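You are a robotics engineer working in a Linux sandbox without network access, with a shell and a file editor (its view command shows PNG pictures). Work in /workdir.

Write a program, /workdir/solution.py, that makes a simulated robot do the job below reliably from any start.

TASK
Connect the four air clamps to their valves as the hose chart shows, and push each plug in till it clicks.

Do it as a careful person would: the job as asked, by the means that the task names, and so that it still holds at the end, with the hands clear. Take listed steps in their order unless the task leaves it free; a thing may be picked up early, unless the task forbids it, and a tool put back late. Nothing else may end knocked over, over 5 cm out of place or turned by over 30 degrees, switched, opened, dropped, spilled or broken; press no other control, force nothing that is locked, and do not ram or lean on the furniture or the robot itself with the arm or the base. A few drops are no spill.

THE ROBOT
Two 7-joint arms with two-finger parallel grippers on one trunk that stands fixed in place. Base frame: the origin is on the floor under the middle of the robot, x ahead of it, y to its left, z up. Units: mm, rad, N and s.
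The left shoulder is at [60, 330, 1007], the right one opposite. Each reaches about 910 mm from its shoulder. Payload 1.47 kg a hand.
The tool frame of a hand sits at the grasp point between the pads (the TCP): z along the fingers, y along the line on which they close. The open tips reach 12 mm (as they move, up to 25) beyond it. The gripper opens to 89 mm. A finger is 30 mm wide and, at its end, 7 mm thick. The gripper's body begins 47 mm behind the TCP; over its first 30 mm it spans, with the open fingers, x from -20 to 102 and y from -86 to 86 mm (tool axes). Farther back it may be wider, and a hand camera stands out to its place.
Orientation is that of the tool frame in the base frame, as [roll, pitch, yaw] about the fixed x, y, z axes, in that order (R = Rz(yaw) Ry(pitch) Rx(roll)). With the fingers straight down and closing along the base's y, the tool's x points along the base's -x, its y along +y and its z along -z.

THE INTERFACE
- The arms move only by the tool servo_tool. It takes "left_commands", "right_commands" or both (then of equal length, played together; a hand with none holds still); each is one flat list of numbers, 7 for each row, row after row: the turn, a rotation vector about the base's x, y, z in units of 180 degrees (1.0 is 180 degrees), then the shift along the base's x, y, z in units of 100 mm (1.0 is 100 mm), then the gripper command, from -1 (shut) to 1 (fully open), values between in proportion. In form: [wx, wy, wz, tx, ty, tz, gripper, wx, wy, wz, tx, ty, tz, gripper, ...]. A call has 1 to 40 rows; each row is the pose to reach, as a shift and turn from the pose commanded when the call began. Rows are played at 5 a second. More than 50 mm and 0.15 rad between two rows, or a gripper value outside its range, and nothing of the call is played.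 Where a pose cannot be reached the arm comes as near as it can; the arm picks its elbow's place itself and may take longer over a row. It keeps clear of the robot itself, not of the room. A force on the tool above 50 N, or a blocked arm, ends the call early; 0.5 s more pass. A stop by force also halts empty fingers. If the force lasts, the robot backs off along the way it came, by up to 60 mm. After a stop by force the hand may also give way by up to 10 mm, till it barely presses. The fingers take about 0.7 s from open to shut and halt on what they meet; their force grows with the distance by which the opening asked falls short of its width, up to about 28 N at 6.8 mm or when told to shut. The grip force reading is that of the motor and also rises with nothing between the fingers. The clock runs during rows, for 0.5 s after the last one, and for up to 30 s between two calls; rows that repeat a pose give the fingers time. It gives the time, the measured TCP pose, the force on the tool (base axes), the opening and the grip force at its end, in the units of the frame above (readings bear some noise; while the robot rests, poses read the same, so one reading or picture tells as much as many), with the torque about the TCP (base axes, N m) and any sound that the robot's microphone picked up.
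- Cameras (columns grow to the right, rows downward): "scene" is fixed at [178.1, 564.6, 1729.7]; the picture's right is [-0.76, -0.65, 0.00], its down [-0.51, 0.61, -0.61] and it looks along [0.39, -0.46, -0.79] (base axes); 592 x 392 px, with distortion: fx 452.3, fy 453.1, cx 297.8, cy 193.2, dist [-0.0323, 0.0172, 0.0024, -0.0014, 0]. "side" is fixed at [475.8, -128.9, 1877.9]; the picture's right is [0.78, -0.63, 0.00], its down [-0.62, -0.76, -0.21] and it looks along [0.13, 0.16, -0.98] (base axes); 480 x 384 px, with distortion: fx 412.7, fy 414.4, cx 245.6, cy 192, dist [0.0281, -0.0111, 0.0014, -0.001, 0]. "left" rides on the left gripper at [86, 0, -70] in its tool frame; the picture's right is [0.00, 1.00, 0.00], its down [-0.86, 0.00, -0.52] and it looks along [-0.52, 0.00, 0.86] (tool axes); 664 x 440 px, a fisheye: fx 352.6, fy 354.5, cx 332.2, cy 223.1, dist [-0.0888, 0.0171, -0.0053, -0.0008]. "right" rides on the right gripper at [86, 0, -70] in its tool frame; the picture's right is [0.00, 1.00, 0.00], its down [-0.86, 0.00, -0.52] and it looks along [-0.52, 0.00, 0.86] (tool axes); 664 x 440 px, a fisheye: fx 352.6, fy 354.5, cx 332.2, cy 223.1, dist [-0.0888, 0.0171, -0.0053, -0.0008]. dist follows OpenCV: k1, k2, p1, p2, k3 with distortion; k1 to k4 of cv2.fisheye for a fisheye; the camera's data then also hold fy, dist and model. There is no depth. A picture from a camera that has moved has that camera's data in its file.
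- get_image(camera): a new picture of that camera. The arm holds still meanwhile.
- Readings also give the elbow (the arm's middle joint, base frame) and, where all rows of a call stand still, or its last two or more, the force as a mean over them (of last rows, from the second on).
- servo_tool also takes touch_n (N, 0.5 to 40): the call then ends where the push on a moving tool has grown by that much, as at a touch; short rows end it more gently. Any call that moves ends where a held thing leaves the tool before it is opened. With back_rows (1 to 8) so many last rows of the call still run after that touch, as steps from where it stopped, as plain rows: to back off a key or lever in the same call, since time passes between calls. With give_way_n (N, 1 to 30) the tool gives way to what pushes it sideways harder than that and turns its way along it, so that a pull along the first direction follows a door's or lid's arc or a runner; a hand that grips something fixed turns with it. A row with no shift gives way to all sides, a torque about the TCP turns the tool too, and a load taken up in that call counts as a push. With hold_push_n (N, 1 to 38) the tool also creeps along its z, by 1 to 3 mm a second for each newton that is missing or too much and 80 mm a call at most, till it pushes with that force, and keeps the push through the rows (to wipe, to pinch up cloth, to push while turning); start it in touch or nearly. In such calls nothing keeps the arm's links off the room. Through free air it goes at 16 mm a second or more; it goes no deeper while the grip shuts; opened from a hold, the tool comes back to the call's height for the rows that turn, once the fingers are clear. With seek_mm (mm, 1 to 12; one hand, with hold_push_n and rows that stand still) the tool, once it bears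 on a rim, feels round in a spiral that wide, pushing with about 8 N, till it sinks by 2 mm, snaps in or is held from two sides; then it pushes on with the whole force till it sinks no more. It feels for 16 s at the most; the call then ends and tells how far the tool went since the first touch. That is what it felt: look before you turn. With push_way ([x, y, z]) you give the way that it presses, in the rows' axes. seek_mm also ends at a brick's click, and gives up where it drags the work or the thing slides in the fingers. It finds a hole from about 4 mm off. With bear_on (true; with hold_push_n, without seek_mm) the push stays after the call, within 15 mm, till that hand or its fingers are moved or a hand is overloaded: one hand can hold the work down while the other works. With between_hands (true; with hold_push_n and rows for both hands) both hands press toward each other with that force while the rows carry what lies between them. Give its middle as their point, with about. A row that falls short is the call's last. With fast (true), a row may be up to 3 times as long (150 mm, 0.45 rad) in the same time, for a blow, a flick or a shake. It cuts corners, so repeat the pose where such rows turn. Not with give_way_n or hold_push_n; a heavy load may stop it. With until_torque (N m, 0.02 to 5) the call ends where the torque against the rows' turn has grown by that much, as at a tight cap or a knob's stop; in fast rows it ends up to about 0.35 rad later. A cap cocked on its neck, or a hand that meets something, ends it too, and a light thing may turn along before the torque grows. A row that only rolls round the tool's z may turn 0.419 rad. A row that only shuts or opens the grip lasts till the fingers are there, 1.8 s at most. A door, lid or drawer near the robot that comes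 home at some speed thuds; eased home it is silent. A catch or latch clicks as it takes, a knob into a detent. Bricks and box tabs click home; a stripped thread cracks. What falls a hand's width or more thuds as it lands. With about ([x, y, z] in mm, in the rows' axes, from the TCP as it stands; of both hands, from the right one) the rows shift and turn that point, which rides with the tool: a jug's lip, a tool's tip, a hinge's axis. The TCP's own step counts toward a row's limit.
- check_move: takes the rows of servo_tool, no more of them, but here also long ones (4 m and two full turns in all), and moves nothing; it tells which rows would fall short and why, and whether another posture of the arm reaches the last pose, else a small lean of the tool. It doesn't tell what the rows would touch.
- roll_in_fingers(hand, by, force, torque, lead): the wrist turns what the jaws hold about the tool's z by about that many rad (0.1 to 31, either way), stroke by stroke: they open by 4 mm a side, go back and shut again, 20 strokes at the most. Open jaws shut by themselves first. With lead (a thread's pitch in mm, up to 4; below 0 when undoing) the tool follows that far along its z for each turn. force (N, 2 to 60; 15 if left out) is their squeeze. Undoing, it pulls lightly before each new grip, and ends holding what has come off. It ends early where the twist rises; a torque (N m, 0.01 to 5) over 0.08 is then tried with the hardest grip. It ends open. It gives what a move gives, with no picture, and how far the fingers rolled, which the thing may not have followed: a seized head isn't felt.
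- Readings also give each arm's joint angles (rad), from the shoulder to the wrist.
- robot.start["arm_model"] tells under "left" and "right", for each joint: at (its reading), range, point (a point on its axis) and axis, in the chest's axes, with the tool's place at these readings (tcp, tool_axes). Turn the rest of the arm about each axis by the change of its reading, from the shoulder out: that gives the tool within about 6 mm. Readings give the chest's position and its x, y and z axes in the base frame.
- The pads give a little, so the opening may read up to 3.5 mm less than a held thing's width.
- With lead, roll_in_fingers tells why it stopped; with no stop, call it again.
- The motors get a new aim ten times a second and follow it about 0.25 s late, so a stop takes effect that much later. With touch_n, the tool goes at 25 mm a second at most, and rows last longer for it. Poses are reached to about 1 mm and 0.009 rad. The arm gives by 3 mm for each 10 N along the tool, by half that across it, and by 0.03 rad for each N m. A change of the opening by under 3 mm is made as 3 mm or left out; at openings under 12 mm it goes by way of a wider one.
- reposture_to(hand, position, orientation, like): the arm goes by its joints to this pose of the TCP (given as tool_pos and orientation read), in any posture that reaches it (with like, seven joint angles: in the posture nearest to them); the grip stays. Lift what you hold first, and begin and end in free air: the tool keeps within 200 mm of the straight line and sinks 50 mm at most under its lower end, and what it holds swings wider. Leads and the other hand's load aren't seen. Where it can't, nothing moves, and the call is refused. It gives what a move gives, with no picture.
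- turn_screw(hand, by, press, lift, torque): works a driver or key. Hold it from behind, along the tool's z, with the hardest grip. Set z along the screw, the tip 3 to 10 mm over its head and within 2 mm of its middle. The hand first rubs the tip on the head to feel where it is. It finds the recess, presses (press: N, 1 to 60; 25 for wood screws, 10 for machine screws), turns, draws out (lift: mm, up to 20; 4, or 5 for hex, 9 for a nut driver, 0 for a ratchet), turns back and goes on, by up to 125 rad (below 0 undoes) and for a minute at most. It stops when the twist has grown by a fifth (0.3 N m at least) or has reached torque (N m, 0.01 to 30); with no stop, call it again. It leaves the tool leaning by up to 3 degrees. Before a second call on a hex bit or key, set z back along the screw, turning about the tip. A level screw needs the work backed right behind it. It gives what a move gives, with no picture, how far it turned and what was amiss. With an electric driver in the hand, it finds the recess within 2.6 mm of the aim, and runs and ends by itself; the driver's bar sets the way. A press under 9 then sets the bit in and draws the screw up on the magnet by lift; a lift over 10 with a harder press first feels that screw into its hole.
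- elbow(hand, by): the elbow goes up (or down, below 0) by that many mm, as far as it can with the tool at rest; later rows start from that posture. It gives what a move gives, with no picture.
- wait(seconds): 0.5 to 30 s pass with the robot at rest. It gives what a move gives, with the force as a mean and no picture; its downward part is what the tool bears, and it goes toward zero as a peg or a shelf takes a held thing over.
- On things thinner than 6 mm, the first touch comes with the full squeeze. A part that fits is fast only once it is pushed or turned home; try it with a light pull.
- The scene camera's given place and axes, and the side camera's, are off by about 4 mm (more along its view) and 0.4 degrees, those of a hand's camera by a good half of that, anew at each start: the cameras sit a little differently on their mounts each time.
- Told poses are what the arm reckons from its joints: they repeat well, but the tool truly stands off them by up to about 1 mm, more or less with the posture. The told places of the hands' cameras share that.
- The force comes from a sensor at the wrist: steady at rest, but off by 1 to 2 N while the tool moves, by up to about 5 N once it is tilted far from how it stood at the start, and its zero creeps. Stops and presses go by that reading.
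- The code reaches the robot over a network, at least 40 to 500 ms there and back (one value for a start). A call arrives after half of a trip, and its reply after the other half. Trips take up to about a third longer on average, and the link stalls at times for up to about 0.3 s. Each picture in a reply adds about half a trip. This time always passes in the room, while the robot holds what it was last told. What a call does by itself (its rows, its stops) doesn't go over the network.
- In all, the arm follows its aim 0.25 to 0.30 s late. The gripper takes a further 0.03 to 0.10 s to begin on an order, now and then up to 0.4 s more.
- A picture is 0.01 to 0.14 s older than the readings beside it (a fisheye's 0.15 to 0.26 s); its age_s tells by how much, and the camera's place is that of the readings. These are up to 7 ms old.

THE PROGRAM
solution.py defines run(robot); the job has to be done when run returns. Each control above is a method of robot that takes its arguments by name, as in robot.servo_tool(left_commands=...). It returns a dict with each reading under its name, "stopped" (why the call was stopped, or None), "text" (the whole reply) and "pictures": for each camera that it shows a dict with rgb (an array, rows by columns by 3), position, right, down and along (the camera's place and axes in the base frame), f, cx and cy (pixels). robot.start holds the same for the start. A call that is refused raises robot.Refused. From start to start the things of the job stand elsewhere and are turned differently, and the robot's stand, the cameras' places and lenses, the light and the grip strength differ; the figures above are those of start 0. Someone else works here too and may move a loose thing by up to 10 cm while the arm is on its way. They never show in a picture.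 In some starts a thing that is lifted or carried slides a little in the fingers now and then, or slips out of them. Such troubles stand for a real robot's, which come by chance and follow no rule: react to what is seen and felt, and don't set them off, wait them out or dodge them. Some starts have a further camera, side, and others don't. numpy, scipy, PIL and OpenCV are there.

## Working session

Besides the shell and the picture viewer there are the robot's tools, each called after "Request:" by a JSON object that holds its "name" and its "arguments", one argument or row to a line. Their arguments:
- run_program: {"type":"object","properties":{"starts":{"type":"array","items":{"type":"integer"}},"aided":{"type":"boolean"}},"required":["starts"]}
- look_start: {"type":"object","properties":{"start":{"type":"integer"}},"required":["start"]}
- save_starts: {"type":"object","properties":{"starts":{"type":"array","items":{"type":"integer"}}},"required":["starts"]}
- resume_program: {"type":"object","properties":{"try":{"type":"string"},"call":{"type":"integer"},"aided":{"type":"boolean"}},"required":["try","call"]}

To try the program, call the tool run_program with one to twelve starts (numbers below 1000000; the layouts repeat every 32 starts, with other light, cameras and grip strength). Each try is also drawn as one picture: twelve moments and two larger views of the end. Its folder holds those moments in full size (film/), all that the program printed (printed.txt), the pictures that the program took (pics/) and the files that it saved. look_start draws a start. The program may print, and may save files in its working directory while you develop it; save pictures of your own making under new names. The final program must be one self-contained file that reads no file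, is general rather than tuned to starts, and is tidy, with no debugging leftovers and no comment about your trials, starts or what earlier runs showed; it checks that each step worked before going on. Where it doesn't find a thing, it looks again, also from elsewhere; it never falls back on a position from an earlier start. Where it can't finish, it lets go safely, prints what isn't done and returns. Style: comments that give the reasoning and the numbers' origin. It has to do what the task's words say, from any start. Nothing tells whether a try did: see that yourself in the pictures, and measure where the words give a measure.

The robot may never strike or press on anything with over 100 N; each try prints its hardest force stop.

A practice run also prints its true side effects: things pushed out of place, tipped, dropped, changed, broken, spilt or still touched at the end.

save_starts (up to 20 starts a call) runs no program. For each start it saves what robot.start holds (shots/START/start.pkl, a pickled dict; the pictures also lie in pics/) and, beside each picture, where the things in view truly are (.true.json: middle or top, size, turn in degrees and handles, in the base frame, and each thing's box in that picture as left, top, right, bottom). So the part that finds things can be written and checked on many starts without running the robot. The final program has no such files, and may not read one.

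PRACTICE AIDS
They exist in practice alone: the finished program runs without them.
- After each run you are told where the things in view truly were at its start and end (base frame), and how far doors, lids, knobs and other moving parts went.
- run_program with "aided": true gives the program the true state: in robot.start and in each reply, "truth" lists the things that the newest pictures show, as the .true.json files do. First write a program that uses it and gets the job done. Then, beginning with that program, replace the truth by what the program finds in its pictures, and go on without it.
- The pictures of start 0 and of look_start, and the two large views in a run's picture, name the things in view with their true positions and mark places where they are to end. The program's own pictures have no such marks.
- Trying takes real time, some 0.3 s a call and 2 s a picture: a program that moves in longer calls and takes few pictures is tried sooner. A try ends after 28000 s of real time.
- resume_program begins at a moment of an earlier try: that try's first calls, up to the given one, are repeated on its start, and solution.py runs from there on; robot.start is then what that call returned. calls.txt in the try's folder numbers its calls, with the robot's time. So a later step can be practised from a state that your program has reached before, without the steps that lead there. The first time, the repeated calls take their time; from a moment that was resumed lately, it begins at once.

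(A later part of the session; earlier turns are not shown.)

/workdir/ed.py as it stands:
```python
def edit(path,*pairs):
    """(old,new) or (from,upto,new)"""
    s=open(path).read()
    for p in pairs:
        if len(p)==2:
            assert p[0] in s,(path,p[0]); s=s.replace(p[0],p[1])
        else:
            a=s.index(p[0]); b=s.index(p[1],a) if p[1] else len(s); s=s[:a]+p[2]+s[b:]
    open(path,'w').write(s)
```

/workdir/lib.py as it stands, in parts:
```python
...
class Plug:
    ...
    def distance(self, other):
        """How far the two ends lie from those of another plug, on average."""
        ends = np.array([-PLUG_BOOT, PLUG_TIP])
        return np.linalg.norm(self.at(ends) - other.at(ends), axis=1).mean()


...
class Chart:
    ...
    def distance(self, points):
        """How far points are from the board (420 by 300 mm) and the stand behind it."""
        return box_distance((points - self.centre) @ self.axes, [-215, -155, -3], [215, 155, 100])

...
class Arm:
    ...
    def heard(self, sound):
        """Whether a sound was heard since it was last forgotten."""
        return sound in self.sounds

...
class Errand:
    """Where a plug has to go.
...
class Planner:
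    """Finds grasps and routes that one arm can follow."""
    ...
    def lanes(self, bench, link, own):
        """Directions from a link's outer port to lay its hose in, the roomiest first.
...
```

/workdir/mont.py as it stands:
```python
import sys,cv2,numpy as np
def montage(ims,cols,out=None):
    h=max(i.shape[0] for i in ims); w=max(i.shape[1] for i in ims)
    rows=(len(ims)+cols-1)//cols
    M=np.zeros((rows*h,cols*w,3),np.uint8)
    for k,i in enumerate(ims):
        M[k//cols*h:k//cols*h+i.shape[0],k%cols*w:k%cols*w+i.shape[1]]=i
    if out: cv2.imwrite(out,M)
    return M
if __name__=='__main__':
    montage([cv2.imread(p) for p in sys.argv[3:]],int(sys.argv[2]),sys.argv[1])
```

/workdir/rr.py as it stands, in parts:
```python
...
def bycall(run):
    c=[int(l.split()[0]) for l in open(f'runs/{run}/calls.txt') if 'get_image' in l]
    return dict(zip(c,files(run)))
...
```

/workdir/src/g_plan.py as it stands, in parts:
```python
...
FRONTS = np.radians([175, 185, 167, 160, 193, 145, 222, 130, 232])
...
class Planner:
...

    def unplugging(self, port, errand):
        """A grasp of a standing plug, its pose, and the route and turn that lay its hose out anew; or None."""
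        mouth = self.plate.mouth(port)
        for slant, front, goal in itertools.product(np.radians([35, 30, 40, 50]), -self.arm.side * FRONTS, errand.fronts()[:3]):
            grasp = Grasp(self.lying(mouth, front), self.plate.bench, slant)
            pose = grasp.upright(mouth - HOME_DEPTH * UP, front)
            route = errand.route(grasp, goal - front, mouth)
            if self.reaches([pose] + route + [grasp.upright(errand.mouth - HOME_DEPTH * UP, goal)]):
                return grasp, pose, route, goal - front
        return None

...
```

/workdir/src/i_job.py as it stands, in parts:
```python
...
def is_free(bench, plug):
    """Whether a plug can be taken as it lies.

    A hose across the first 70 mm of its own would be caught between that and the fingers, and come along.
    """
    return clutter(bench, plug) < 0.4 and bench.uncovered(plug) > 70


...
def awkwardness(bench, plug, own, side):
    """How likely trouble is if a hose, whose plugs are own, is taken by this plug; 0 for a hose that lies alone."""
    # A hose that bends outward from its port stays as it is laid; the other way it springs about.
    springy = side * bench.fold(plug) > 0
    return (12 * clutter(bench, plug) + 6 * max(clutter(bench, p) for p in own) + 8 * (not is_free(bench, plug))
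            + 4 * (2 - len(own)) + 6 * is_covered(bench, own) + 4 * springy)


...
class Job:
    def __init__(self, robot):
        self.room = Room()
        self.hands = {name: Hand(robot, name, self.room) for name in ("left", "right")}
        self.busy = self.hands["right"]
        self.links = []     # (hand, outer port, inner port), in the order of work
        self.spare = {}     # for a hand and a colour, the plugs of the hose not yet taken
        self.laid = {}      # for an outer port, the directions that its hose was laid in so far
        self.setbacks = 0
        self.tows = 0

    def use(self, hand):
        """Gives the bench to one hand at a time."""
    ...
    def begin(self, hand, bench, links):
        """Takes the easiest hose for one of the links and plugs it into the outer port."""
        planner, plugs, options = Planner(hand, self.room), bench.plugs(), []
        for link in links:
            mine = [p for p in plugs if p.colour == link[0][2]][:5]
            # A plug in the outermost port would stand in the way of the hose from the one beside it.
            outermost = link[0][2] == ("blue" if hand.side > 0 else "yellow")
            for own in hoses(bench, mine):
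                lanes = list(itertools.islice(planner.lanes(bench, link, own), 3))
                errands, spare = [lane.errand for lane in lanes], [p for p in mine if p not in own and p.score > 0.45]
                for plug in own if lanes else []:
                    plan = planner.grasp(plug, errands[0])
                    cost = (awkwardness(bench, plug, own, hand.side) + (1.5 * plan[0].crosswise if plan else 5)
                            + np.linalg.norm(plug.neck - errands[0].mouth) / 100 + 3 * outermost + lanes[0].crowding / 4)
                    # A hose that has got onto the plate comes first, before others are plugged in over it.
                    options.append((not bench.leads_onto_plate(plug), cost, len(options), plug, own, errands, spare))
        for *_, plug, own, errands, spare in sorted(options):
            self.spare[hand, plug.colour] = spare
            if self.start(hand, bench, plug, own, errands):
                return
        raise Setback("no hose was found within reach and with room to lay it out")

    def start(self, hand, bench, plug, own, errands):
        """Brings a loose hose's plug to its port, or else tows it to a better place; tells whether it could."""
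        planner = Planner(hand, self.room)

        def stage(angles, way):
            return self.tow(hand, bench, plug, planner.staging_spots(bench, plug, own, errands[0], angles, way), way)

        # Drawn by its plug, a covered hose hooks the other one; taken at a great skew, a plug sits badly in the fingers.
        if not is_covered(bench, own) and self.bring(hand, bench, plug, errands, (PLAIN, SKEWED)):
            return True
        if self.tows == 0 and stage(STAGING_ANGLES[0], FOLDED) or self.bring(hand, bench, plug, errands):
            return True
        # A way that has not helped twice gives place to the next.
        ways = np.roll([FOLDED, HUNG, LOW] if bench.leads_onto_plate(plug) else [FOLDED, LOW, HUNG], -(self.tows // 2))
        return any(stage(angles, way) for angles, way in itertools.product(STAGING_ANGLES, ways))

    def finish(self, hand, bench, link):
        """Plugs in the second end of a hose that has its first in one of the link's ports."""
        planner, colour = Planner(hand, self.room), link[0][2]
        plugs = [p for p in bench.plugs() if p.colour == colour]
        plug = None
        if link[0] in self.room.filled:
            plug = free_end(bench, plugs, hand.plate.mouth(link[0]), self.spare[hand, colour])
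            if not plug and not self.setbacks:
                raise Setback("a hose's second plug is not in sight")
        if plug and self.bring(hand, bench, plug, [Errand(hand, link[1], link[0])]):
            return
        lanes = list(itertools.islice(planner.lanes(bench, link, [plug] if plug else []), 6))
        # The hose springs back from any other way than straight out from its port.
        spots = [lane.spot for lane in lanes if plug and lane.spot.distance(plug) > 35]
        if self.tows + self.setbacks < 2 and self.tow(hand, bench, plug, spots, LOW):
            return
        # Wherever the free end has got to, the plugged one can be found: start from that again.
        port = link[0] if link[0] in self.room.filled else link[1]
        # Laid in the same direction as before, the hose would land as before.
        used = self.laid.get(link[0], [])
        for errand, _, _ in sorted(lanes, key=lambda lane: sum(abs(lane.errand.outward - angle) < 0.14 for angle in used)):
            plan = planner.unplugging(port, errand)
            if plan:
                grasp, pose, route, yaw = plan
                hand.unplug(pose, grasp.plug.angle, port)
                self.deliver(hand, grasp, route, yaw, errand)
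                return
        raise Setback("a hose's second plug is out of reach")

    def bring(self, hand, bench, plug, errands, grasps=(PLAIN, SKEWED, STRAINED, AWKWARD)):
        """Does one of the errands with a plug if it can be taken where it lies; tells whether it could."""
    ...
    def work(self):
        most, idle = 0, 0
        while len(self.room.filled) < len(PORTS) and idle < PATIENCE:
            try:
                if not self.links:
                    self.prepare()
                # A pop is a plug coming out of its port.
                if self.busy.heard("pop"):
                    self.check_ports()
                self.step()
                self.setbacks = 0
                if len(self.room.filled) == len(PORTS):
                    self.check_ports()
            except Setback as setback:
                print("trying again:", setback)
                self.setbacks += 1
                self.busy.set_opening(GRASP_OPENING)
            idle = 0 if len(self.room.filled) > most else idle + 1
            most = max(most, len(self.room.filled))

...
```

View /workdir/v/a.png

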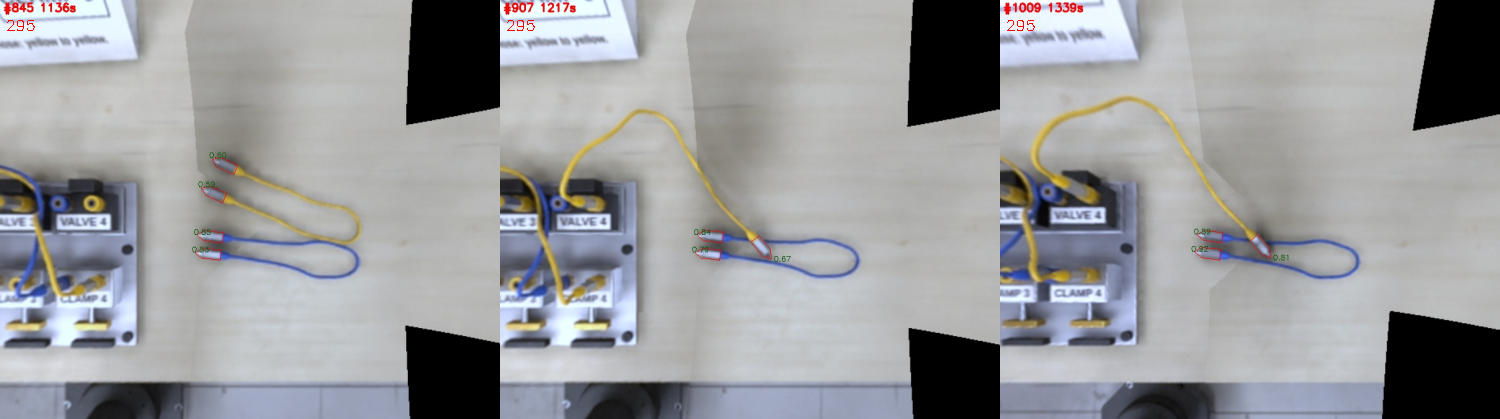

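```bash
cd /workdir && python3 - <<'EOF'
import cv2,glob
from mont import montage
from rr import *
B=bycall('050_start295')
ims=[cv2.imread(f) for f in ['runs/050_start295/c_0911.jpg','runs/050_start295/c_0926.jpg']]
im=cv2.imread(B[911]); ims.append(im)
print([i.shape for i in ims])
H=440
ims=[cv2.resize(i,None,fx=H/i.shape[0],fy=H/i.shape[0]) for i in ims]
import numpy as np
cv2.imwrite('v/a.png',np.hstack(ims))
EOF
cat src/c_bench.py
```

```text
[(364, 364, 3), (364, 364, 3), (440, 664, 3)]


# ------------------------------------------------- plugs and hoses on the bench

# A plug, measured from pictures (mm). Lengths count from its neck, where the
# coloured boot meets the steel hexagon; the nipple is the last 9 mm.
PLUG_TIP, PLUG_HEX, PLUG_BOOT = 32.0, 23.0, 12.0
PLUG_AXIS = 5.5             # a lying plug's axis over the bench
HOSE_LENGTH = 345.0         # from boot to boot
HOSE_STEP = 5.0             # hoses are traced in steps of this length


class Plug:
    """A plug that lies on the bench; its hose may lift its boot, which tilts it nose down."""

    def __init__(self, colour, neck, angle, score, tilt=0.0):
        self.colour, self.neck, self.angle, self.score, self.tilt = colour, neck, angle, score, tilt
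        self.way, self.side = np.cos(tilt) * heading(angle) - np.sin(tilt) * UP, heading(angle + np.pi / 2)
        self.top = np.cross(self.way, self.side)

    def at(self, along, across=0.0):
        return self.neck + np.multiply.outer(along, self.way) + np.multiply.outer(across, self.side)

    def turned(self, angle, about):
        """The same plug, turned on the bench about a place along it."""
        neck = self.at(about) - turn(UP * angle) @ self.way * about
        return Plug(self.colour, neck, self.angle + angle, self.score, self.tilt)

    def distance(self, other):
        """How far the two ends lie from those of another plug, on average."""
        ends = np.array([-PLUG_BOOT, PLUG_TIP])
        return np.linalg.norm(self.at(ends) - other.at(ends), axis=1).mean()


BOOT_SPOTS = np.r_[lattice((-2.5, -4.5, -6.5), (-3, 0, 3)), lattice((-9,), (-2, 2))]
HEX_SPOTS = lattice(np.arange(3, 22, 3), (-3.5, 0, 3.5))
FLANK_SPOTS = lattice(np.arange(3, 22, 3), (-10, 10))
TAIL_SPOTS = lattice((-12, -15, -18), (0,))


class Map:
    """The bench from above, from pictures that were all taken from one point."""

    def __init__(self, views, plate, x, y, step=1.0):
        self.plate, self.eye, self.traces = plate, views[0].pos, {}
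        self.grid = Grid(x, y, plate.bench + PLUG_AXIS, step)
        # The plate hides the bench under its base and, seen aslant, behind its blocks.
        self.on_plate = False
        for height, margin in ((0, 0), (PORT_HEIGHT, 12)):
            share = height / (self.eye[2] - plate.bench)
            local = plate.local(self.grid.points + share * (self.eye - self.grid.points))
            self.on_plate |= (np.abs(local[..., 0] + 33) < 108 - margin) & (np.abs(local[..., 1]) < 170 - margin)
        rgb = np.zeros(local.shape, np.float32)
        quality = np.zeros(local.shape[:2])
        for view in views:
            uv = view.project(self.grid.points)
            colours, margin = lookup(view.rgb, uv), self.margin(uv, len(views) > 1)
            # Most of what is in view is bench; dividing by it takes out the colour cast.
            lit = (margin > 0) & ~self.on_plate & (colours.sum(-1) > 150)
            if lit.any():
                better = margin > quality
                rgb[better] = (150 * colours / np.median(colours[lit], 0))[better]
                quality = np.maximum(quality, margin)
        # Against the bench, steel reads -0.12, a blue boot -0.55 and a yellow one 0.6.
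        self.rgb, self.tint = rgb, warmth(rgb)
        self.colour = {"blue": ramp(-self.tint, 0.16, 0.45), "yellow": ramp(self.tint, 0.05, 0.45)}
        soft, grey = (cv2.GaussianBlur(image, (0, 0), 0.7 / step) for image in (self.tint, rgb.mean(-1)))
        # A hexagon that mirrors the lamp has no tint left, but is brighter than the bench round it.
        around = cv2.medianBlur(np.uint8(np.clip(grey, 40, 255)), int(30 / step) + 1)
        self.glint = ramp(grey / around, 1.08, 1.2) * (np.abs(soft) < 0.1)
        self.steel = np.maximum(ramp(-soft, 0.03, 0.08) * (1 - ramp(-soft, 0.18, 0.26)), self.glint)
        self.bare = (np.abs(soft) < 0.08) & (grey > 70) & (self.glint < 0.5)
        self.room = self.room_without([])

    def room_without(self, plugs):
        """Each place's distance to the nearest thing other than these plugs and their hoses."""
        bare = self.bare.astype(np.uint8)
        for plug in plugs:
            for point in (*self.course(plug), *plug.at(np.arange(-PLUG_BOOT, PLUG_TIP + 1, 4))[:, :2]):
                row, column = np.rint((point - self.grid.origin) / self.grid.step).astype(int).tolist()
                cv2.circle(bare, (column, row), int(10 / self.grid.step), 1, -1)
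        return self.grid.step * cv2.distanceTransform(bare * ~self.on_plate, cv2.DIST_L2, 5)

    @staticmethod
    def margin(uv, fingers_open):
        """Pixels to the picture's rim, its dark corners or the open fingers."""
        u, v = np.abs(uv[..., 0] - 332), uv[..., 1]
        margin = np.minimum(np.minimum(v, 420 - v), 325 - np.hypot(u, v - 223))
        return np.minimum(margin, np.maximum(265 - v, 105 - u)) if fingers_open else margin

    def spots(self, image, poses, spots):
        """The image's mean over spots in a plug's own axes, for poses (x, y, angle)."""
        cos, sin = np.cos(poses[..., 2:]), np.sin(poses[..., 2:])
        points = np.stack([poses[..., :1] + cos * spots[:, 0] - sin * spots[:, 1],
                           poses[..., 1:2] + sin * spots[:, 0] + cos * spots[:, 1]], -1)
        return self.grid.sample(image, points).mean(-1)

    def plug_scores(self, colour, poses):
        paint = self.colour[colour]
        # The blurred edge of a blue hose has steel's tint, and so has the plate: neither counts.
        steel = self.spots(self.steel * ~self.on_plate - paint, poses, HEX_SPOTS)
        return (self.spots(paint, poses, BOOT_SPOTS) * steel
                * (1 - 0.8 * self.spots(self.steel, poses, FLANK_SPOTS))
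                * (0.7 + 0.3 * self.spots(paint, poses, TAIL_SPOTS)))

    def settle(self, colour, pose):
        """Refines a plug's pose: centred across it, and along it on the boot's face."""
        paint = self.colour[colour]
        # Other hoses are left out, so that one beside the plug doesn't draw the fit.
        steel = np.maximum(ramp(-self.tint, 0.02, 0.09), self.glint) * (1 - np.maximum(*self.colour.values()))
        hexagon, boot = np.arange(4, 23, 2), np.arange(-10, -1, 2)
        for size in (1.0, 0.5, 0.25, 0.12):
            poses = pose + lattice(*[range(-2, 3)] * 3) * size * [0.8, 0.8, 0.05]
            fit = (self.spots(paint, poses, lattice(np.arange(-2.5, 0, 0.5), range(-3, 4)))
                   - self.spots(paint, poses, lattice(np.arange(0.5, 3, 0.5), range(-3, 4))))
            for across in range(9):
                weight = 0.5 * np.cos(across * np.pi / 11)
                fit += weight * (1.5 * self.spots(steel, poses, lattice(hexagon, (-across, across)))
                                 + 0.7 * self.spots(paint, poses, lattice(boot, (-0.8 * across, 0.8 * across)))
                                 + 0.3 * self.spots(steel, poses, lattice((26, 28), (-0.5 * across, 0.5 * across))))
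            pose = poses[fit.argmax()]
        neck = np.array([pose[0], pose[1], self.plate.bench + PLUG_AXIS])
        # The boot's face is seen at its top, 4.5 mm over the axis: take out that parallax.
        sight, way = self.eye - neck, heading(pose[2])
        return neck + way * 4.5 * (sight @ way) / sight[2], wrap(pose[2])

    def plugs(self, least=0.25):
        """The plugs on the bench, the clearest first."""
        offsets = lattice((-2, 0, 2), (-2, 0, 2), np.arange(0, 2 * np.pi, 0.1))
        offsets[:, :2] += 4.5 * np.stack([np.cos(offsets[:, 2]), np.sin(offsets[:, 2])], 1)
        found = []
        for colour in COLOURS:
            # Boots are the places where the colour is wider than a hose.
            wide = cv2.GaussianBlur(self.colour[colour], (0, 0), 3 / self.grid.step)
            window = np.ones((int(5 / self.grid.step),) * 2)
            peaks = (wide > 0.4) & (wide == cv2.dilate(wide, window)) & ~self.on_plate
            for x, y, _ in self.grid.points[peaks]:
                poses = offsets + [x, y, 0]
                scores = self.plug_scores(colour, poses)
                if scores.max() > least:
                    found.append((scores.max(), colour, poses[scores.argmax()]))
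        plugs = []
        for score, colour, pose in sorted(found, key=lambda f: -f[0]):
            middle = pose[:2] + 10 * heading(pose[2])[:2]
            if all(np.linalg.norm(plug.at(10)[:2] - middle) > 10 for plug in plugs):
                plugs.append(Plug(colour, *self.settle(colour, pose), score))
        return plugs

    def trace(self, plug):
        """Follows the hose from a plug's boot, by a beam search that favours gentle bends.

        For each step, gives the paths that were kept (cheapest first), their headings and their costs.
        A step over bare bench costs 1.
        """
        if plug in self.traces:
            return self.traces[plug]
        own = cv2.GaussianBlur(self.colour[plug.colour], (0, 0), 1.0)
        # Where the other colour crosses, the hose may well run underneath.
        cover = self.colour[COLOURS[1 - COLOURS.index(plug.colour)]]
        cover = ramp(cv2.dilate(cover, np.ones((3, 3))), 0, 0.5)
        hose = np.maximum(0.85 * ramp(own, 0.02, 0.35) + 0.15 * own, 0.6 * cover)
        bends = np.radians([0, -4, 4, -9, 9, -15, 15, -22, 22, -31, 31])
        paths = plug.at(-PLUG_BOOT)[None, None, :2]
        angles, costs, last_bends = np.array([plug.angle + np.pi]), np.zeros(1), np.zeros(1)
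        steps = self.traces[plug] = [(paths, angles, costs)]
        for _ in range(int(1.2 * HOSE_LENGTH / HOSE_STEP)):
            new_angles = angles[:, None] + bends
            strides = HOSE_STEP * np.stack([np.cos(new_angles), np.sin(new_angles)], -1)
            points = paths[:, -1:] + strides
            new_costs = (costs[:, None] + 1 - self.grid.sample(hose, points) + 1.5 * bends ** 2
                         + 1.5 * (bends - last_bends[:, None]) ** 2).ravel()
            order = np.argsort(new_costs)
            cells = np.rint(np.c_[points.reshape(-1, 2) / 2, new_angles.ravel() / 0.15]) @ [1, 2048, 2048 ** 2]
            keep = order[np.sort(np.unique(cells[order], return_index=True)[1])[:250]]
            paths = np.concatenate([paths[keep // len(bends)], points.reshape(-1, 1, 2)[keep]], 1)
            angles, costs, last_bends = new_angles.ravel()[keep], new_costs[keep], bends[keep % len(bends)]
            steps.append((paths, angles, costs))
        return steps

    def course(self, plug, share=0.6):
        """The likeliest course of a plug's hose, as a rule to a little past its middle."""
        return self.trace(plug)[int(share * HOSE_LENGTH / HOSE_STEP)][0][0]

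    def leads_onto_plate(self, plug):
        return self.grid.sample(np.float32(self.on_plate), self.course(plug, 0.8)).max() > 0.5

    def fold(self, plug):
        """To which side of a plug its hose is folded: 1 for its left, -1 for its right."""
        strides = np.diff(self.course(plug), axis=0)
        return -np.sign(wrap(np.diff(np.arctan2(strides[:, 1], strides[:, 0]))).sum())

    def uncovered(self, plug):
        """For how many mm behind a plug no hose of the other colour lies over its own."""
        course = np.r_[plug.at(np.array([0, -HOSE_STEP]))[:, :2], self.course(plug)]
        points = np.linspace(course[:-1], course[1:], 5, endpoint=False, axis=1)
        across = np.diff(course, axis=0)[:, None, ::-1] * [1, -1] / HOSE_STEP
        own = np.max([self.grid.sample(self.colour[plug.colour], points + k * across) for k in range(-2, 3)], 0)
        other = self.grid.sample(self.colour[COLOURS[1 - COLOURS.index(plug.colour)]], points)
        return np.flatnonzero(((other > 0.4) & (own < 0.25)).ravel()).min(initial=HOSE_LENGTH)

    def pair_cost(self, a, b):
        """How badly two plugs do as the two ends of one hose: about 5 if they are, 25 or more if not."""
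        cost = 25
        for one, other in ((a, b), (b, a)):
            for count, (paths, angles, costs) in enumerate(self.trace(one)):
                near = ((np.linalg.norm(paths[:, -1] - other.at(-PLUG_BOOT)[:2], axis=1) < HOSE_STEP)
                        & (np.cos(angles - other.angle) > 0.6))
                cost = min(cost, costs.min(initial=25, where=near) + abs(count * HOSE_STEP - HOSE_LENGTH) / 12)
        # A hose that nobody has touched lies folded, its plugs side by side.
        offset = b.neck - a.neck
        folded = abs(offset @ a.way) < 14 and 28 < abs(offset @ a.side) < 48 and a.way @ b.way > 0.9
        return cost + (0 if folded else 6)

    def anchor_cost(self, plug, mouth):
        """Likewise for a plug's hose leading to the plug that stands in a port."""
        sight = mouth + 50 * UP - self.eye
        seen = (self.eye + sight * (self.plate.bench - self.eye[2]) / sight[2])[:2]
        # The hose arches toward the camera there, so it only has to come near.
        return min(costs.min(initial=25, where=np.linalg.norm(paths[:, -1] - seen, axis=1) < 70)
                   for paths, _, costs in self.trace(plug)[25:])
```

View /workdir/v/a.png

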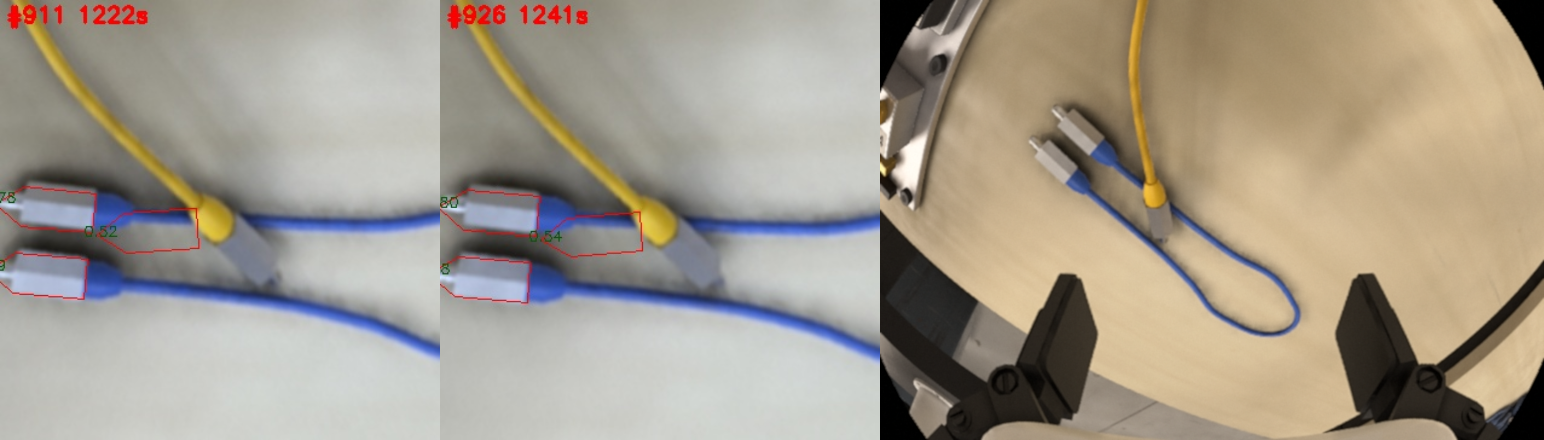

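```bash
cd /workdir && for r in 280:643 294:571; do f=runs/050_start${r%:*}/log.txt; n=$(grep -n "#${r#*:} " $f | head -1 | cut -d: -f1); sed -n "$((n-22)),$((n+8))p" $f | sed 's/ q \[[^]]*\]//' | cut -c1-330; echo; done; f=runs/050_start288/log.txt; n=$(grep -n "fell short" $f | head -1 | cut -d: -f1); sed -n "$((n-10)),$((n+2))p" $f | cut -c1-200
```

```text
1005.4 #625     servo 1 [691.6 162.3 826.7] F [-0.1 -1.  -0.3] w 12.9   
1006.4 #626     servo 1 [691.9 162.8 825.3] F [-0.4 -0.4  0.9] w 12.9   
1007.5 #627     servo 1 [692.  162.8 824.5] F [-0.8  0.8  2.9] w 12.9   
1008.8 #628     servo 2 [692.  162.5 823.7] F [-0.7  0.5  5.1] w 12.9   
1010.0 #629     servo 2 [692.1 162.7 822.8] F [ 0.2 -0.3  7.1] w 12.9   
1011.2 #630     servo 2 [691.8 162.7 822.1] F [ 0.4 -0.8  9.9] w 12.9   
1012.5 #631     servo 2 [692.  162.7 821.3] F [-0.9  0.5 12.7] w 12.9   
1012.5 #631 way [ 0.  -0.1 -3.2]
1014.5 #632     servo 5 [692.  163.  821.3] F [ 2.7 -0.8  0.2] w 12.9   
1015.7 #633     servo 2 [691.9 163.  821.2] F [ 4.3 -3.5 -0.6] w 12.9   
1016.9 #634     servo 2 [692.2 162.6 821.3] F [-0.5  3.2  2.3] w 12.9   
1018.1 #635     servo 2 [692.2 162.9 821.3] F [ 0.  -0.1  1.1] w 12.9   
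1018.1 #635 < hole = True 0.5
1018.1 #635 offs -0.5
1018.1 #635 < straightened  = None
1019.4 #636     servo 2 [692.2 162.8 821.3] F [-0.3 -0.1  5.4] w 12.9   
1020.6 #637     servo 2 [692.1 162.8 821.2] F [1. 0. 9.] w 12.9   
1021.8 #638     servo 2 [692.  162.8 820.9] F [-0.6  0.4 13.9] w 12.9   
1023.3 #639     servo 2 [692.1 162.6 820.4] F [ 1.   0.2 16.4] w 12.9   
1024.5 #640     servo 2 [692.  162.7 819.2] F [-0.4 -0.1 19.4] w 12.9   
1025.7 #641     servo 2 [691.8 162.8 817.5] F [-0.5 -0.4 19.8] w 12.9   
1026.9 #642     servo 2 [691.3 162.6 815.4] F [ 1.1 -0.3 20.2] w 12.9   
1028.4 #643     servo 2 [691.3 162.5 811.7] F [ 1.4 -0.9  0.8] w 12.9 stopped in row 2 (left hand): the force on the tool passed its limit at 50 N (the readings are from after the stop); the commanded pose is now the measured one  
1029.6 #644     servo 2 [691.3 162.7 811.7] F [ 4.9 -4.6 -0.8] w 12.9   
1030.8 #645     servo 2 [691.4 162.2 811.7] F [-2.8  2.7  3.2] w 12.9   
1032.1 #646     servo 2 [691.4 162.4 811.7] F [ 0.2 -0.6  1. ] w 12.9   
1032.1 #646 < hole = True 0.5
1032.1 #646 > regrip 
1033.5 #647     servo 2 [691.3 162.4 812. ] F [ 0.  -1.2  1. ] w 18.7   
1035.2 #648     servo 4 [696.5 163.6 825.5] F [-0.2 -1.2  0. ] w 18.7   
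1036.6 #649     servo 2 [696.4 163.7 825.4] F [-0.4 -0.7  0.1] w 12.9   

 845.9 #553     servo 1 [689.8 -30.7 821.8] F [ 0.5 -0.5  0. ] w 11.2   
 846.8 #554     servo 1 [691.4 -30.1 821.4] F [2.8 1.5 2.5] w 11.2   
 848.0 #555     servo 2 [691.6 -30.1 820.4] F [2.3 0.8 4.7] w 11.2   
 849.2 #556     servo 2 [691.5 -30.  819.6] F [3.  0.  6.8] w 11.2   
 850.4 #557     servo 2 [691.6 -29.8 818.9] F [1.9 1.3 9.8] w 11.2   
 851.6 #558     servo 2 [691.4 -29.7 817.9] F [ 2.2  0.8 11. ] w 11.2   
 852.8 #559     servo 2 [691.6 -29.8 817.6] F [ 2.1  0.2 13.2] w 11.2   
 852.8 #559 way [ 0.2  0.3 -3.8]
 854.6 #560     servo 5 [691.7 -29.7 817.7] F [ 2.4 -0.4  3.9] w 11.2   
 855.8 #561     servo 2 [691.7 -29.7 817.7] F [ 3.1 -0.4  1. ] w 11.2   
 857.0 #562     servo 2 [691.6 -29.4 817.7] F [ 5.9 -4.3 -1.5] w 11.2   
 858.2 #563     servo 2 [691.8 -30.1 817.8] F [-2.7  5.2  3.1] w 11.2   
 859.4 #564     servo 2 [691.7 -29.8 817.8] F [0.6 0.7 1.1] w 11.2   
 859.4 #564 < hole = True 0.7
 859.4 #564 offs -0.8
 859.4 #564 < straightened  = None
 860.6 #565     servo 2 [691.6 -29.7 817.7] F [0.7 1.4 4.3] w 11.2   
 861.7 #566     servo 2 [691.7 -29.8 817.8] F [1.4 1.2 7.6] w 11.2   
 863.0 #567     servo 2 [691.6 -29.8 817.7] F [-1.1  2.2 13. ] w 11.2   
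 864.2 #568     servo 2 [691.6 -30.1 817. ] F [ 0.2  2.1 15.6] w 11.2   
 865.3 #569     servo 2 [691.3 -30.  816.6] F [ 0.8  2.  18.8] w 11.2   
 866.5 #570     servo 2 [691.3 -29.9 816.3] F [ 0.7  1.6 20.5] w 11.2   
 867.7 #571     servo 2 [691.3 -29.7 812.6] F [1.5 0.6 0.6] w 11.2 stopped in row 2 (left hand): the force on the tool passed its limit at 50 N (the readings are from after the stop); the commanded pose is now the measured one snap 
 868.9 #572     servo 2 [691.3 -29.8 812.6] F [-0.2  0.6  5.1] w 11.2   
 870.1 #573     servo 2 [691.3 -29.8 812.6] F [0.2 0.6 8.7] w 11.2   
 871.2 #574     servo 2 [691.3 -29.7 812.6] F [ 0.2  0.9 12.8] w 11.2   
 872.5 #575     servo 2 [691.3 -29.8 812.5] F [ 0.8  0.8 16.3] w 11.2   
 873.6 #576     servo 2 [691.2 -29.8 812.5] F [-2.   2.7 20.4] w 11.2   
 874.8 #577     servo 2 [691.3 -29.9 812.5] F [ 0.2  1.5 21.3] w 11.2   
 876.0 #578     servo 2 [691.2 -29.8 812.4] F [ 0.3  1.2 23.2] w 11.2   
 878.3 #579     servo 8 [691.4 -29.8 812.6] F [ 2.4 -0.8  5. ] w 11.2   

1621.8 #1002 > pick 
1625.0 #1003     repos 0 [ 619.1 -229.   945.4] F [-1.5 -0.9 -1.1] w 88.8 q [ 0.4  0.1 -0.2  2.3  1.7  0.5 -2.1]   
1626.6 #1004     servo 3 [ 618.6 -228.5  832.4] F [-1.6 -0.9 -0.7] w 88.8 q [ 0.4  0.3 -0.3  2.2  2.1  0.6 -2.5]   
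1627.9 #1006 plugs (y(683,-245,61|0.95) y(661,-235,37|0.79) y(665,-281,26|0.35))
1629.7 #1007     servo 2 [ 655.1 -276.3  832.5] F [-1.7 -0.7 -0.9] w 88.8 q [ 0.3  0.4 -0.3  2.1  2.   0.7 -2.4]   
1631.0 #1009 plugs (y(683,-245,61|0.88) y(661,-235,38|0.85))
1631.0 #1009 < inspect  = y(661,-235,38|0.73)
1633.3 #1010     servo 2 [ 654.8 -276.4  832.8] F [-1.9 -1.2 -0.9] w 20.4 q [ 0.3  0.4 -0.3  2.1  2.   0.7 -2.4]   
1635.0 #1011     servo 4 [ 662.3 -234.7  777.9] F [-1.7 -1.4 -0.9] w 20.4 q [ 0.3  0.6 -0.3  2.   2.2  0.7 -2.5]   
1636.6 #1012     servo 4 [ 664.8 -236.5  776.6] F [-4.1 -3.3 13.4] w 20.8 q [ 0.3  0.6 -0.3  2.   2.2  0.7 -2.5]   
1636.6 #1012 ! pick the right arm fell short of a pose (None)
1636.6 #1012 ! bring the right arm fell short of a pose (None)
1636.6 #1012 ! begin the right arm fell short of a pose (None)
```

```bash
cd /workdir && cp -r src old/src_050 && cat > e.py <<'EOF'
from ed import edit
edit('src/i_job.py',
("""        self.setbacks = 0
        self.tows = 0

    def use(""",
"""        self.tried = []     # the plugs that were chosen since the last one went home, as they lay then
        self.setbacks = 0
        self.tows = 0

    def tries(self, plug):
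        return sum(plug.distance(old) < 14 for old in self.tried)

    def use("""),
("""                    cost = (awkwardness(bench, plug, own, hand.side) + (1.5 * plan[0].crosswise if plan else 5)
                            + np.linalg.norm(plug.neck - errands[0].mouth) / 100 + 3 * outermost + lanes[0].crowding / 4)
""",
"""                    cost = (awkwardness(bench, plug, own, hand.side) + (1.5 * plan[0].crosswise if plan else 5)
                            + np.linalg.norm(plug.neck - errands[0].mouth) / 100 + 3 * outermost
                            + lanes[0].crowding / 4 + 4 * (self.tries(plug) // 2))
"""),
("""            self.spare[hand, plug.colour] = spare
""",
"""            self.spare[hand, plug.colour] = spare
            self.tried.append(plug)
"""),
("""        if plug and self.bring(hand, bench, plug, [Errand(hand, link[1], link[0])]):
            return
""",
"""        if plug:
            self.tried.append(plug)
            if self.bring(hand, bench, plug, [Errand(hand, link[1], link[0])]):
                return
"""),
("""        planner = Planner(hand, self.room)
        for ways, errand in itertools.product(grasps, errands if is_free(bench, plug) else []):
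""",
"""        # What has failed twice with a plug as it lies is likely to fail again, so each third try moves it instead.
        if not is_free(bench, plug) or self.tries(plug) % 3 == 0:
            return False
        planner = Planner(hand, self.room)
        for ways, errand in itertools.product(grasps, errands):
"""),
("""        self.tows = 0
        if errand.outward""",
"""        self.tows, self.tried = 0, []
        if errand.outward"""))
EOF
PYTHONPATH=. python3 e.py; for s in 294 299 280 271 288 293 272 273 283 286 270; do echo "== $s"; python3 lg.py 050_start$s | sed 's/ rg//g; s/ [by]([^)]*) / /g' | awk 'NF>5' | cut -c1-150; done
```

```text
== 294
 234 #150 F r V2b- TOW
 392 #250 B r t1 >C4y/35f167 
 715 #463 F l >V3y/40 h4.0 h8.2 h8.1 h8.5 h7.7 [force#571] 
1153 #752 B l >V1b/35f193 ?/-22 
1349 #881 B l V1y@93- TOW
1720 #1116 F r >C3b/86 h8.3 h8.0 
1844 #1204 B r c0.57 V4y@-118- TOW
2010 #1311 F r >C3y/35s20  CHK(16,0.6)
== 299
 383 #271 F l V3y- TOW
 416 #288 F l t2 >V3y/40s-20 -3.5/-25 [blocked#333] 
 800 #552 B r >C4b/35f167 -3.2/-23 h7.8 
1103 #770 F r >C3y/35s20 3.0/-18 
1476 #1023 F l C2y- TOW
1502 #1040 F l >C2y/86 h7.6 h9.2 
1710 #1193 F l >C2b/86  CHK(16,0.2)
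== 280
 969 #606 B l >V1b/35f193 [force#643] 
1164 #729 B l V1y@93- TOW
1404 #874 B r t2 >V4b/35s-10f167 
1504 #938 F r t0 >C3b/86 
1598 #997 B r c0.42 V4y@-93- TOW
1736 #1079 F r >C3y/86  CHK(16,0.5)
== 271
 836 #611 B r V4y@-93- TOW
1032 #750 B r V4b@-93- TOW
1482 #1065 B l V1b@93- TOW
1627 #1171 F l >C2b/35s-20  CHK(16,0.6)
== 288
 322 #210 B r c0.36 >C4y/35 
1110 #706 B l V1y@108- TOW
1152 #724 B l >V1y/35f193 ?/-22 
1336 #841 B l c0.71 V1b@98- TOW
1622 #1002 B r c0.33 !right arm fell short of a pose (None)
1650 #1022 B r c0.39 >V4y/35f145 
1849 #1147 B r c0.73 V4b@-93- TOW
1990 #1232 F r >C3b/86  CHK(16,0.5)
== 293
 237 #187 B l C1y@93- TOW
 817 #622 B r >V4y/35s-20f167 ?/-22 
 993 #761 B r V4b@-93- TOW
1394 #1053 B l c0.38 >V1y/35f193 
1470 #1113 F l >C2y/86  CHK(16,0.7)
== 272
 659 #443 F r t3 >V2b/40 
1034 #695 B r >V4y/35f167 ?/-21 
1222 #820 B r V4b@-93- TOW
1508 #1009 B l V1y@93- TOW
1750 #1164 B l V1b@93- TOW
1788 #1182 B l t8 >V1b/35f193 
1879 #1242 F l >C2b/35 h8.5 h8.3 STR47  CHK(16,0.5)
== 273
 828 #587 B r TOW !shut 0.0 mm o
 852 #604 B r u184 >V4y/35s-30f167 ?/-21 
 936 #665 F r c0.79 C3y- TOW
1051 #743 B r c0.94 V4b@-103- TOW
1266 #890 B l V1b@93- TOW
1304 #908 B l >V1b/35f193 ?/-23 
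1553 #1094 B l V1y@93- TOW
1679 #1179 F l >C2y/86  CHK(16,0.4)
== 283
 775 #517 B r C4b@-88- TOW
1014 #665 B r >V4y/35f160 ?/-22 
1194 #785 B r V4b@-93- TOW
1233 #803 B r >V4b/35f167 ?/-21 
1483 #974 B l V1y@103- TOW
1523 #992 B l >V1y/35f193 STR42 
1734 #1128 B l >V1b/35s10f193 ?/-22 
1822 #1188 F l >C2b/40s-20  CHK(16,0.7)
== 286
 389 #298 F l fe=None !se's second plug is not in sight
 398 #307 F l fe=None UNPLUG [pop#314] >C1b/35
 477 #363 F l c0.74 V3b- TOW
1054 #779 B r V4b@-113- TOW
1092 #797 B r >V4b/35f167 ?/-22 
1204 #886 F r >C3b/86f167 h7.9 h8.3 
1310 #971 B r c0.90 V4y@-108- TOW
1517 #1114 B l V1y@93- TOW
1552 #1132 B l >V1y/35f193 ?/-22 
1754 #1288 B l c0.96 V1b@93- TOW
1904 #1401 F l >C2b/86 h8.3 h8.1 h8.0 h7.9 h7.7 h7.6  CHK(16,0.6)
== 270
 738 #462 F r >V2b/35s10 h2.9 h7.7 h3.1 h9.1 h7.9 
1206 #759 B r V4b@-93- TOW
1251 #777 B r >V4b/35f167 ?/-22 
1572 #973 F r >C3y/40s20 2.8/-20 
1684 #1036 B l V1y@113- TOW
2031 #1244 F l >C2b/40s-20  CHK(16,0.6)
```

```bash
cd /workdir && cat mkres.py; head -c 1500 res.py; f=runs/050_start299/log.txt; n=$(grep -n "#333 " $f | head -1 | cut -d: -f1); sed -n "$((n-8)),$((n+5))p" $f | sed 's/ q \[[^]]*\]//' | cut -c1-260; sed -n '898,908p' runs/050_start295/calls.txt | cut -c1-120
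```

```text
# mkres.py RUN CALL NSTEPS : writes res.py, a tail that takes up a run's state at a call
import sys,re,pickle
from rr import *
run,call,n=sys.argv[1],int(sys.argv[2]),int(sys.argv[3])
cal={h:calib(run,h) for h in ('left','right')}
V=[View(load(f),cal['right'][1]) for f in files(run) if 'right' in f]; ch=find_chart(V[4],cal['right'][0])
filled=set(); last=None; P={'%s%d%s'%(p[0][0].upper(),p[1]+1,p[2][0]):p for p in PORTS}
for l in open(f'runs/{run}/log.txt'):
    m=re.match(r' *[\d.]+ #(\d+) (.*)',l)
    if not m or int(m[1])>call: continue
    r=m[2]
    if r.startswith('errand'): last=P[r.split()[1]]
    if 'press_home' in r and r.endswith('True'): filled.add(last)
    if r.startswith('> unplug'): filled.discard(P[re.findall(r'[CV]\d[by]',r)[-1]] if re.findall(r'[CV]\d[by]',r) else last)
st=pickle.load(open('shots/%d/start.pkl'%(int(run.split('start')[1])%32),'rb'))
keep={k:st[k] for k in ('arm_model','chest axes','chest position')}
keep=json.loads(json.dumps(keep,default=lambda a:a.tolist()))
open('res.py','w').write(f'''

def _prep(j):
    for n, (pose, m) in {({h:(np.r_[p.centre,azimuth(p.axes[:,0])].tolist(),m.tolist()) for h,(p,m) in cal.items()})}.items():
        h = j.hands[n]; h.plate = j.room.plate = Plate(pose); h.mount = np.array(m); j.room.bench = h.plate.bench
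        for c in COLOURS: j.spare[h, c] = []
    j.room.chart = Chart([0] * 5); j.room.chart.centre = np.array({ch.centre.tolist()}); j.room.chart.axes = np.array({ch.axes.tolist()})
    j.room.filled = {filled or 'set()'}; j.share_out([1, 3, 0, 2])
    j.busy = min(j.hands.values(), key=lambda h: -h.pos[0])
Job.prepare = _prep
_st = Job.step; _N = [0]
def _step(j):
    _N[0] += 1
    if _N[0] > {n}: raise KeyError('enough')
    _st(j)
Job.step = _step
_r2 = _run
def _run(robot):
    robot.start = dict({keep}, **robot.start)
    try: _r2(robot)
    except KeyError as e:
        if e.args[0] != 'enough': raise
''')
print(len(filled))


def _prep(j):
    for n, (pose, m) in {'left': ([668.9483602329906, 29.71151070639192, 793.6413701724388, -5.108681838357222e-05], [-0.0002914814832811445, 0.002034589145450137, -0.0015672531711049015, -1.459843373546345, 0.47267364070426726, 0.7836768646020088]), 'right': ([667.9097888257568, 28.518043952206824, 794.5243363130505, -0.0012233118747995739], [-0.0008713851965462598, 0.0029578635841685467, 0.0005073263598810763, 0.27196319919640255, -1.0712598474820925, 0.7725176540076025])}.items():
        h = j.hands[n]; h.plate = j.room.plate = Plate(pose); h.mount = np.array(m); j.room.bench = h.plate.bench
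        for c in COLOURS: j.spare[h, c] = []
    j.room.chart = Chart([0] * 5); j.room.chart.centre = np.array([1002.5719866068752, 56.83344926311573, 874.4923349981028]); j.room.chart.axes = np.array([[0.021400789391484498, -0.5352193213456831, 0.8444419958005923], [-0.9997709768809161, -0.011456739832663236, 0.01807586509645784], [0.0, -0.8446354368428267, -0.5353419270235863]])
    j.room.filled = {('clamp', 0, 'blue'), ('valve', 2, 'yellow'), ('valve', 2, 'blue'), ('clamp', 3, 'yellow'), ('valve', 1, 'yellow'), ('clamp', 0, 'yellow'), ('valve', 1, 'blue'), ('clamp', 3, 'blue')}; j.share_out([1, 3, 0, 2])
    j.busy = min(j.hands.values(), key=lambda h: -h.pos[0])
Job.prepare = _prep
_st = Job.step; _N = [0]
def _step(j):
    _N[0] += 1
    if _N[0] > 5: raise KeyError('enough')
    _st(j)
Job.step = _step
_r2 = _run
def _run(robot):
    robot.start = dict({'arm_mod 478.7 #325     servo 2 [ 690.9 -180.5  815.1] F [-0.6 -0.1 13.4] w 11.1   
 479.9 #326     servo 2 [ 691.  -180.5  815. ] F [-0.9 -0.6 16.1] w 11.1   
 480.9 #327     servo 2 [ 691.  -180.5  814.6] F [-0.2 -1.5 18.6] w 11.1   
 482.1 #328     servo 2 [ 691.1 -180.6  814.5] F [-2.  -0.4 20.8] w 11.1   
 483.1 #329     servo 2 [ 691.  -180.6  814.2] F [-1.5 -0.7 22.4] w 11.1   
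 484.2 #330     servo 2 [ 690.7 -180.3  813.8] F [-0.5 -1.5 23.5] w 11.1   
 485.3 #331     servo 2 [ 690.4 -180.4  812.3] F [-0.1 -1.8 25.4] w 11.1   
 486.4 #332     servo 2 [ 690.3 -180.4  812.2] F [-1.2 -0.3 27.8] w 11.1   
 488.0 #333     servo 2 [ 690.3 -180.5  812.2] F [ 0.2 -0.9  0.8] w 11.1 stopped in row 2 (left hand): the arm was blocked (hand on something outside); the commanded pose is now the measured one  
 489.1 #334     servo 2 [ 690.3 -180.7  812.3] F [-3.5  2.   5.1] w 11.1   
 490.3 #335     servo 2 [ 690.2 -180.6  812.1] F [-0.3 -0.3  7.8] w 11.1   
 491.4 #336     servo 2 [ 690.1 -180.6  812.1] F [-0.8  0.1 11.1] w 11.1   
 492.5 #337     servo 2 [ 690.2 -180.6  812.1] F [-1.7  0.  14.4] w 11.1   
 494.1 #338     servo 5 [ 690.2 -180.5  812.2] F [ 1.3 -2.1  4.4] w 11.1   
898 1207.3 s servo_tool
899 1208.5 s servo_tool
900 1210.7 s reposture_to
901 1211.5 s servo_tool
902 1212.9 s servo_tool
903 1214.0 s wait
904 1214.1 s get_image
905 1215.9 s servo_tool
906 1217.0 s wait
907 1217.1 s get_image
908 1219.3 s reposture_to
```

```bash
cd /workdir && cat > e.py <<'EOF'
from ed import edit
edit('src/g_plan.py',
("""    def unplugging(self, port, errand):
        \"\"\"A grasp of a standing plug, its pose, and the route and turn that lay its hose out anew; or None.\"\"\"
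        mouth = self.plate.mouth(port)
        for slant, front, goal in itertools.product(np.radians([35, 30, 40, 50]), -self.arm.side * FRONTS, errand.fronts()[:3]):
""",
"""    def unplugging(self, port, errand, setbacks):
        \"\"\"A grasp of a standing plug, its pose, and the route and turn that lay its hose out anew; or None.

        After each setback, the fingers come from another side.
        \"\"\"
        mouth, fronts = self.plate.mouth(port), -self.arm.side * np.roll(FRONTS, -setbacks)
        for slant, front, goal in itertools.product(np.radians([35, 30, 40, 50]), fronts, errand.fronts()[:3]):
"""))
edit('src/i_job.py',
("planner.unplugging(port, errand)","planner.unplugging(port, errand, self.setbacks)"),
("""                # A pop is a plug coming out of its port.
                if self.busy.heard("pop"):
""",
"""                # A pop is a plug coming out of its port; setbacks in a row may mean the same.
                if self.busy.heard("pop") or self.setbacks % 5 == 4:
"""))
EOF
PYTHONPATH=. python3 e.py; python3 mkres.py 050_start295 900 4 && ./build.sh debug_tail.py res.py && python3 -c "import solution"
```

```text
9
```

Request:
{"name": "resume_program", "arguments": {
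  "try": "050_start295",
  "call": 900
}}

```text
start 295: the program ran to its end; ended at 1434 s after 167 calls; force stops 0; side effects: none; picture: runs/051_start295/film.png
truly, at the start (base frame, mm): blue hose middle [527.0, 230.0, 743.0]; blue hose plug middle [567.0, 130.0, 746.0], turned 102.0 degrees; blue hose plug middle [529.0, 122.0, 746.0], turned 101.0 degrees; yellow hose middle [604.0, -479.0, 745.0]; yellow hose plug middle [565.0, -377.0, 746.0], turned 30.0 degrees; yellow hose plug middle [551.0, -392.0, 746.0], turned 45.0 degrees; blue hose middle [646.0, -488.0, 743.0]; blue hose plug middle [675.0, -387.0, 746.0], turned 77.0 degrees; blue hose plug middle [646.0, -381.0, 746.0], turned 91.0 degrees; yellow hose middle [710.0, 254.0, 743.0]; yellow hose plug middle [704.0, 147.0, 746.0], turned 76.0 degrees; yellow hose plug middle [667.0, 155.0, 746.0], turned 76.0 degrees; blue hose middle [773.0, 209.0, 743.0]; blue hose plug middle [782.0, 102.0, 746.0], turned 84.0 degrees; blue hose plug middle [744.0, 106.0, 746.0], turned 84.0 degrees; yellow hose middle [705.0, -495.0, 743.0]
truly, at the end (base frame, mm): blue hose middle [706.0, -56.0, 825.0]; blue hose plug middle [625.0, 18.0, 806.0], turned -175.0 degrees; blue hose plug middle [712.0, -142.0, 806.0], turned 123.0 degrees; yellow hose middle [708.0, -187.0, 820.0]; yellow hose plug middle [625.0, -258.0, 807.0], turned -22.0 degrees; yellow hose plug middle [712.0, -98.0, 807.0], turned 55.0 degrees; blue hose middle [651.0, -489.0, 743.0]; blue hose plug middle [675.0, -387.0, 746.0], turned 110.0 degrees; blue hose plug middle [652.0, -383.0, 746.0], turned 64.0 degrees; yellow hose middle [708.0, -83.0, 817.0]; yellow hose plug middle [625.0, -18.0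, 806.0], turned -146.0 degrees; yellow hose plug middle [712.0, -178.0, 806.0], turned 98.0 degrees; blue hose middle [773.0, 209.0, 743.0]; blue hose plug middle [782.0, 102.0, 746.0], turned 84.0 degrees; blue hose plug middle [744.0, 106.0, 746.0], turned 84.0 degrees; yellow hose middle [710.0, -192.0, 847.0]
trying again: the plug is no longer there
trying again: the plug is no longer there
end t=1434 real=333 calls=167
```

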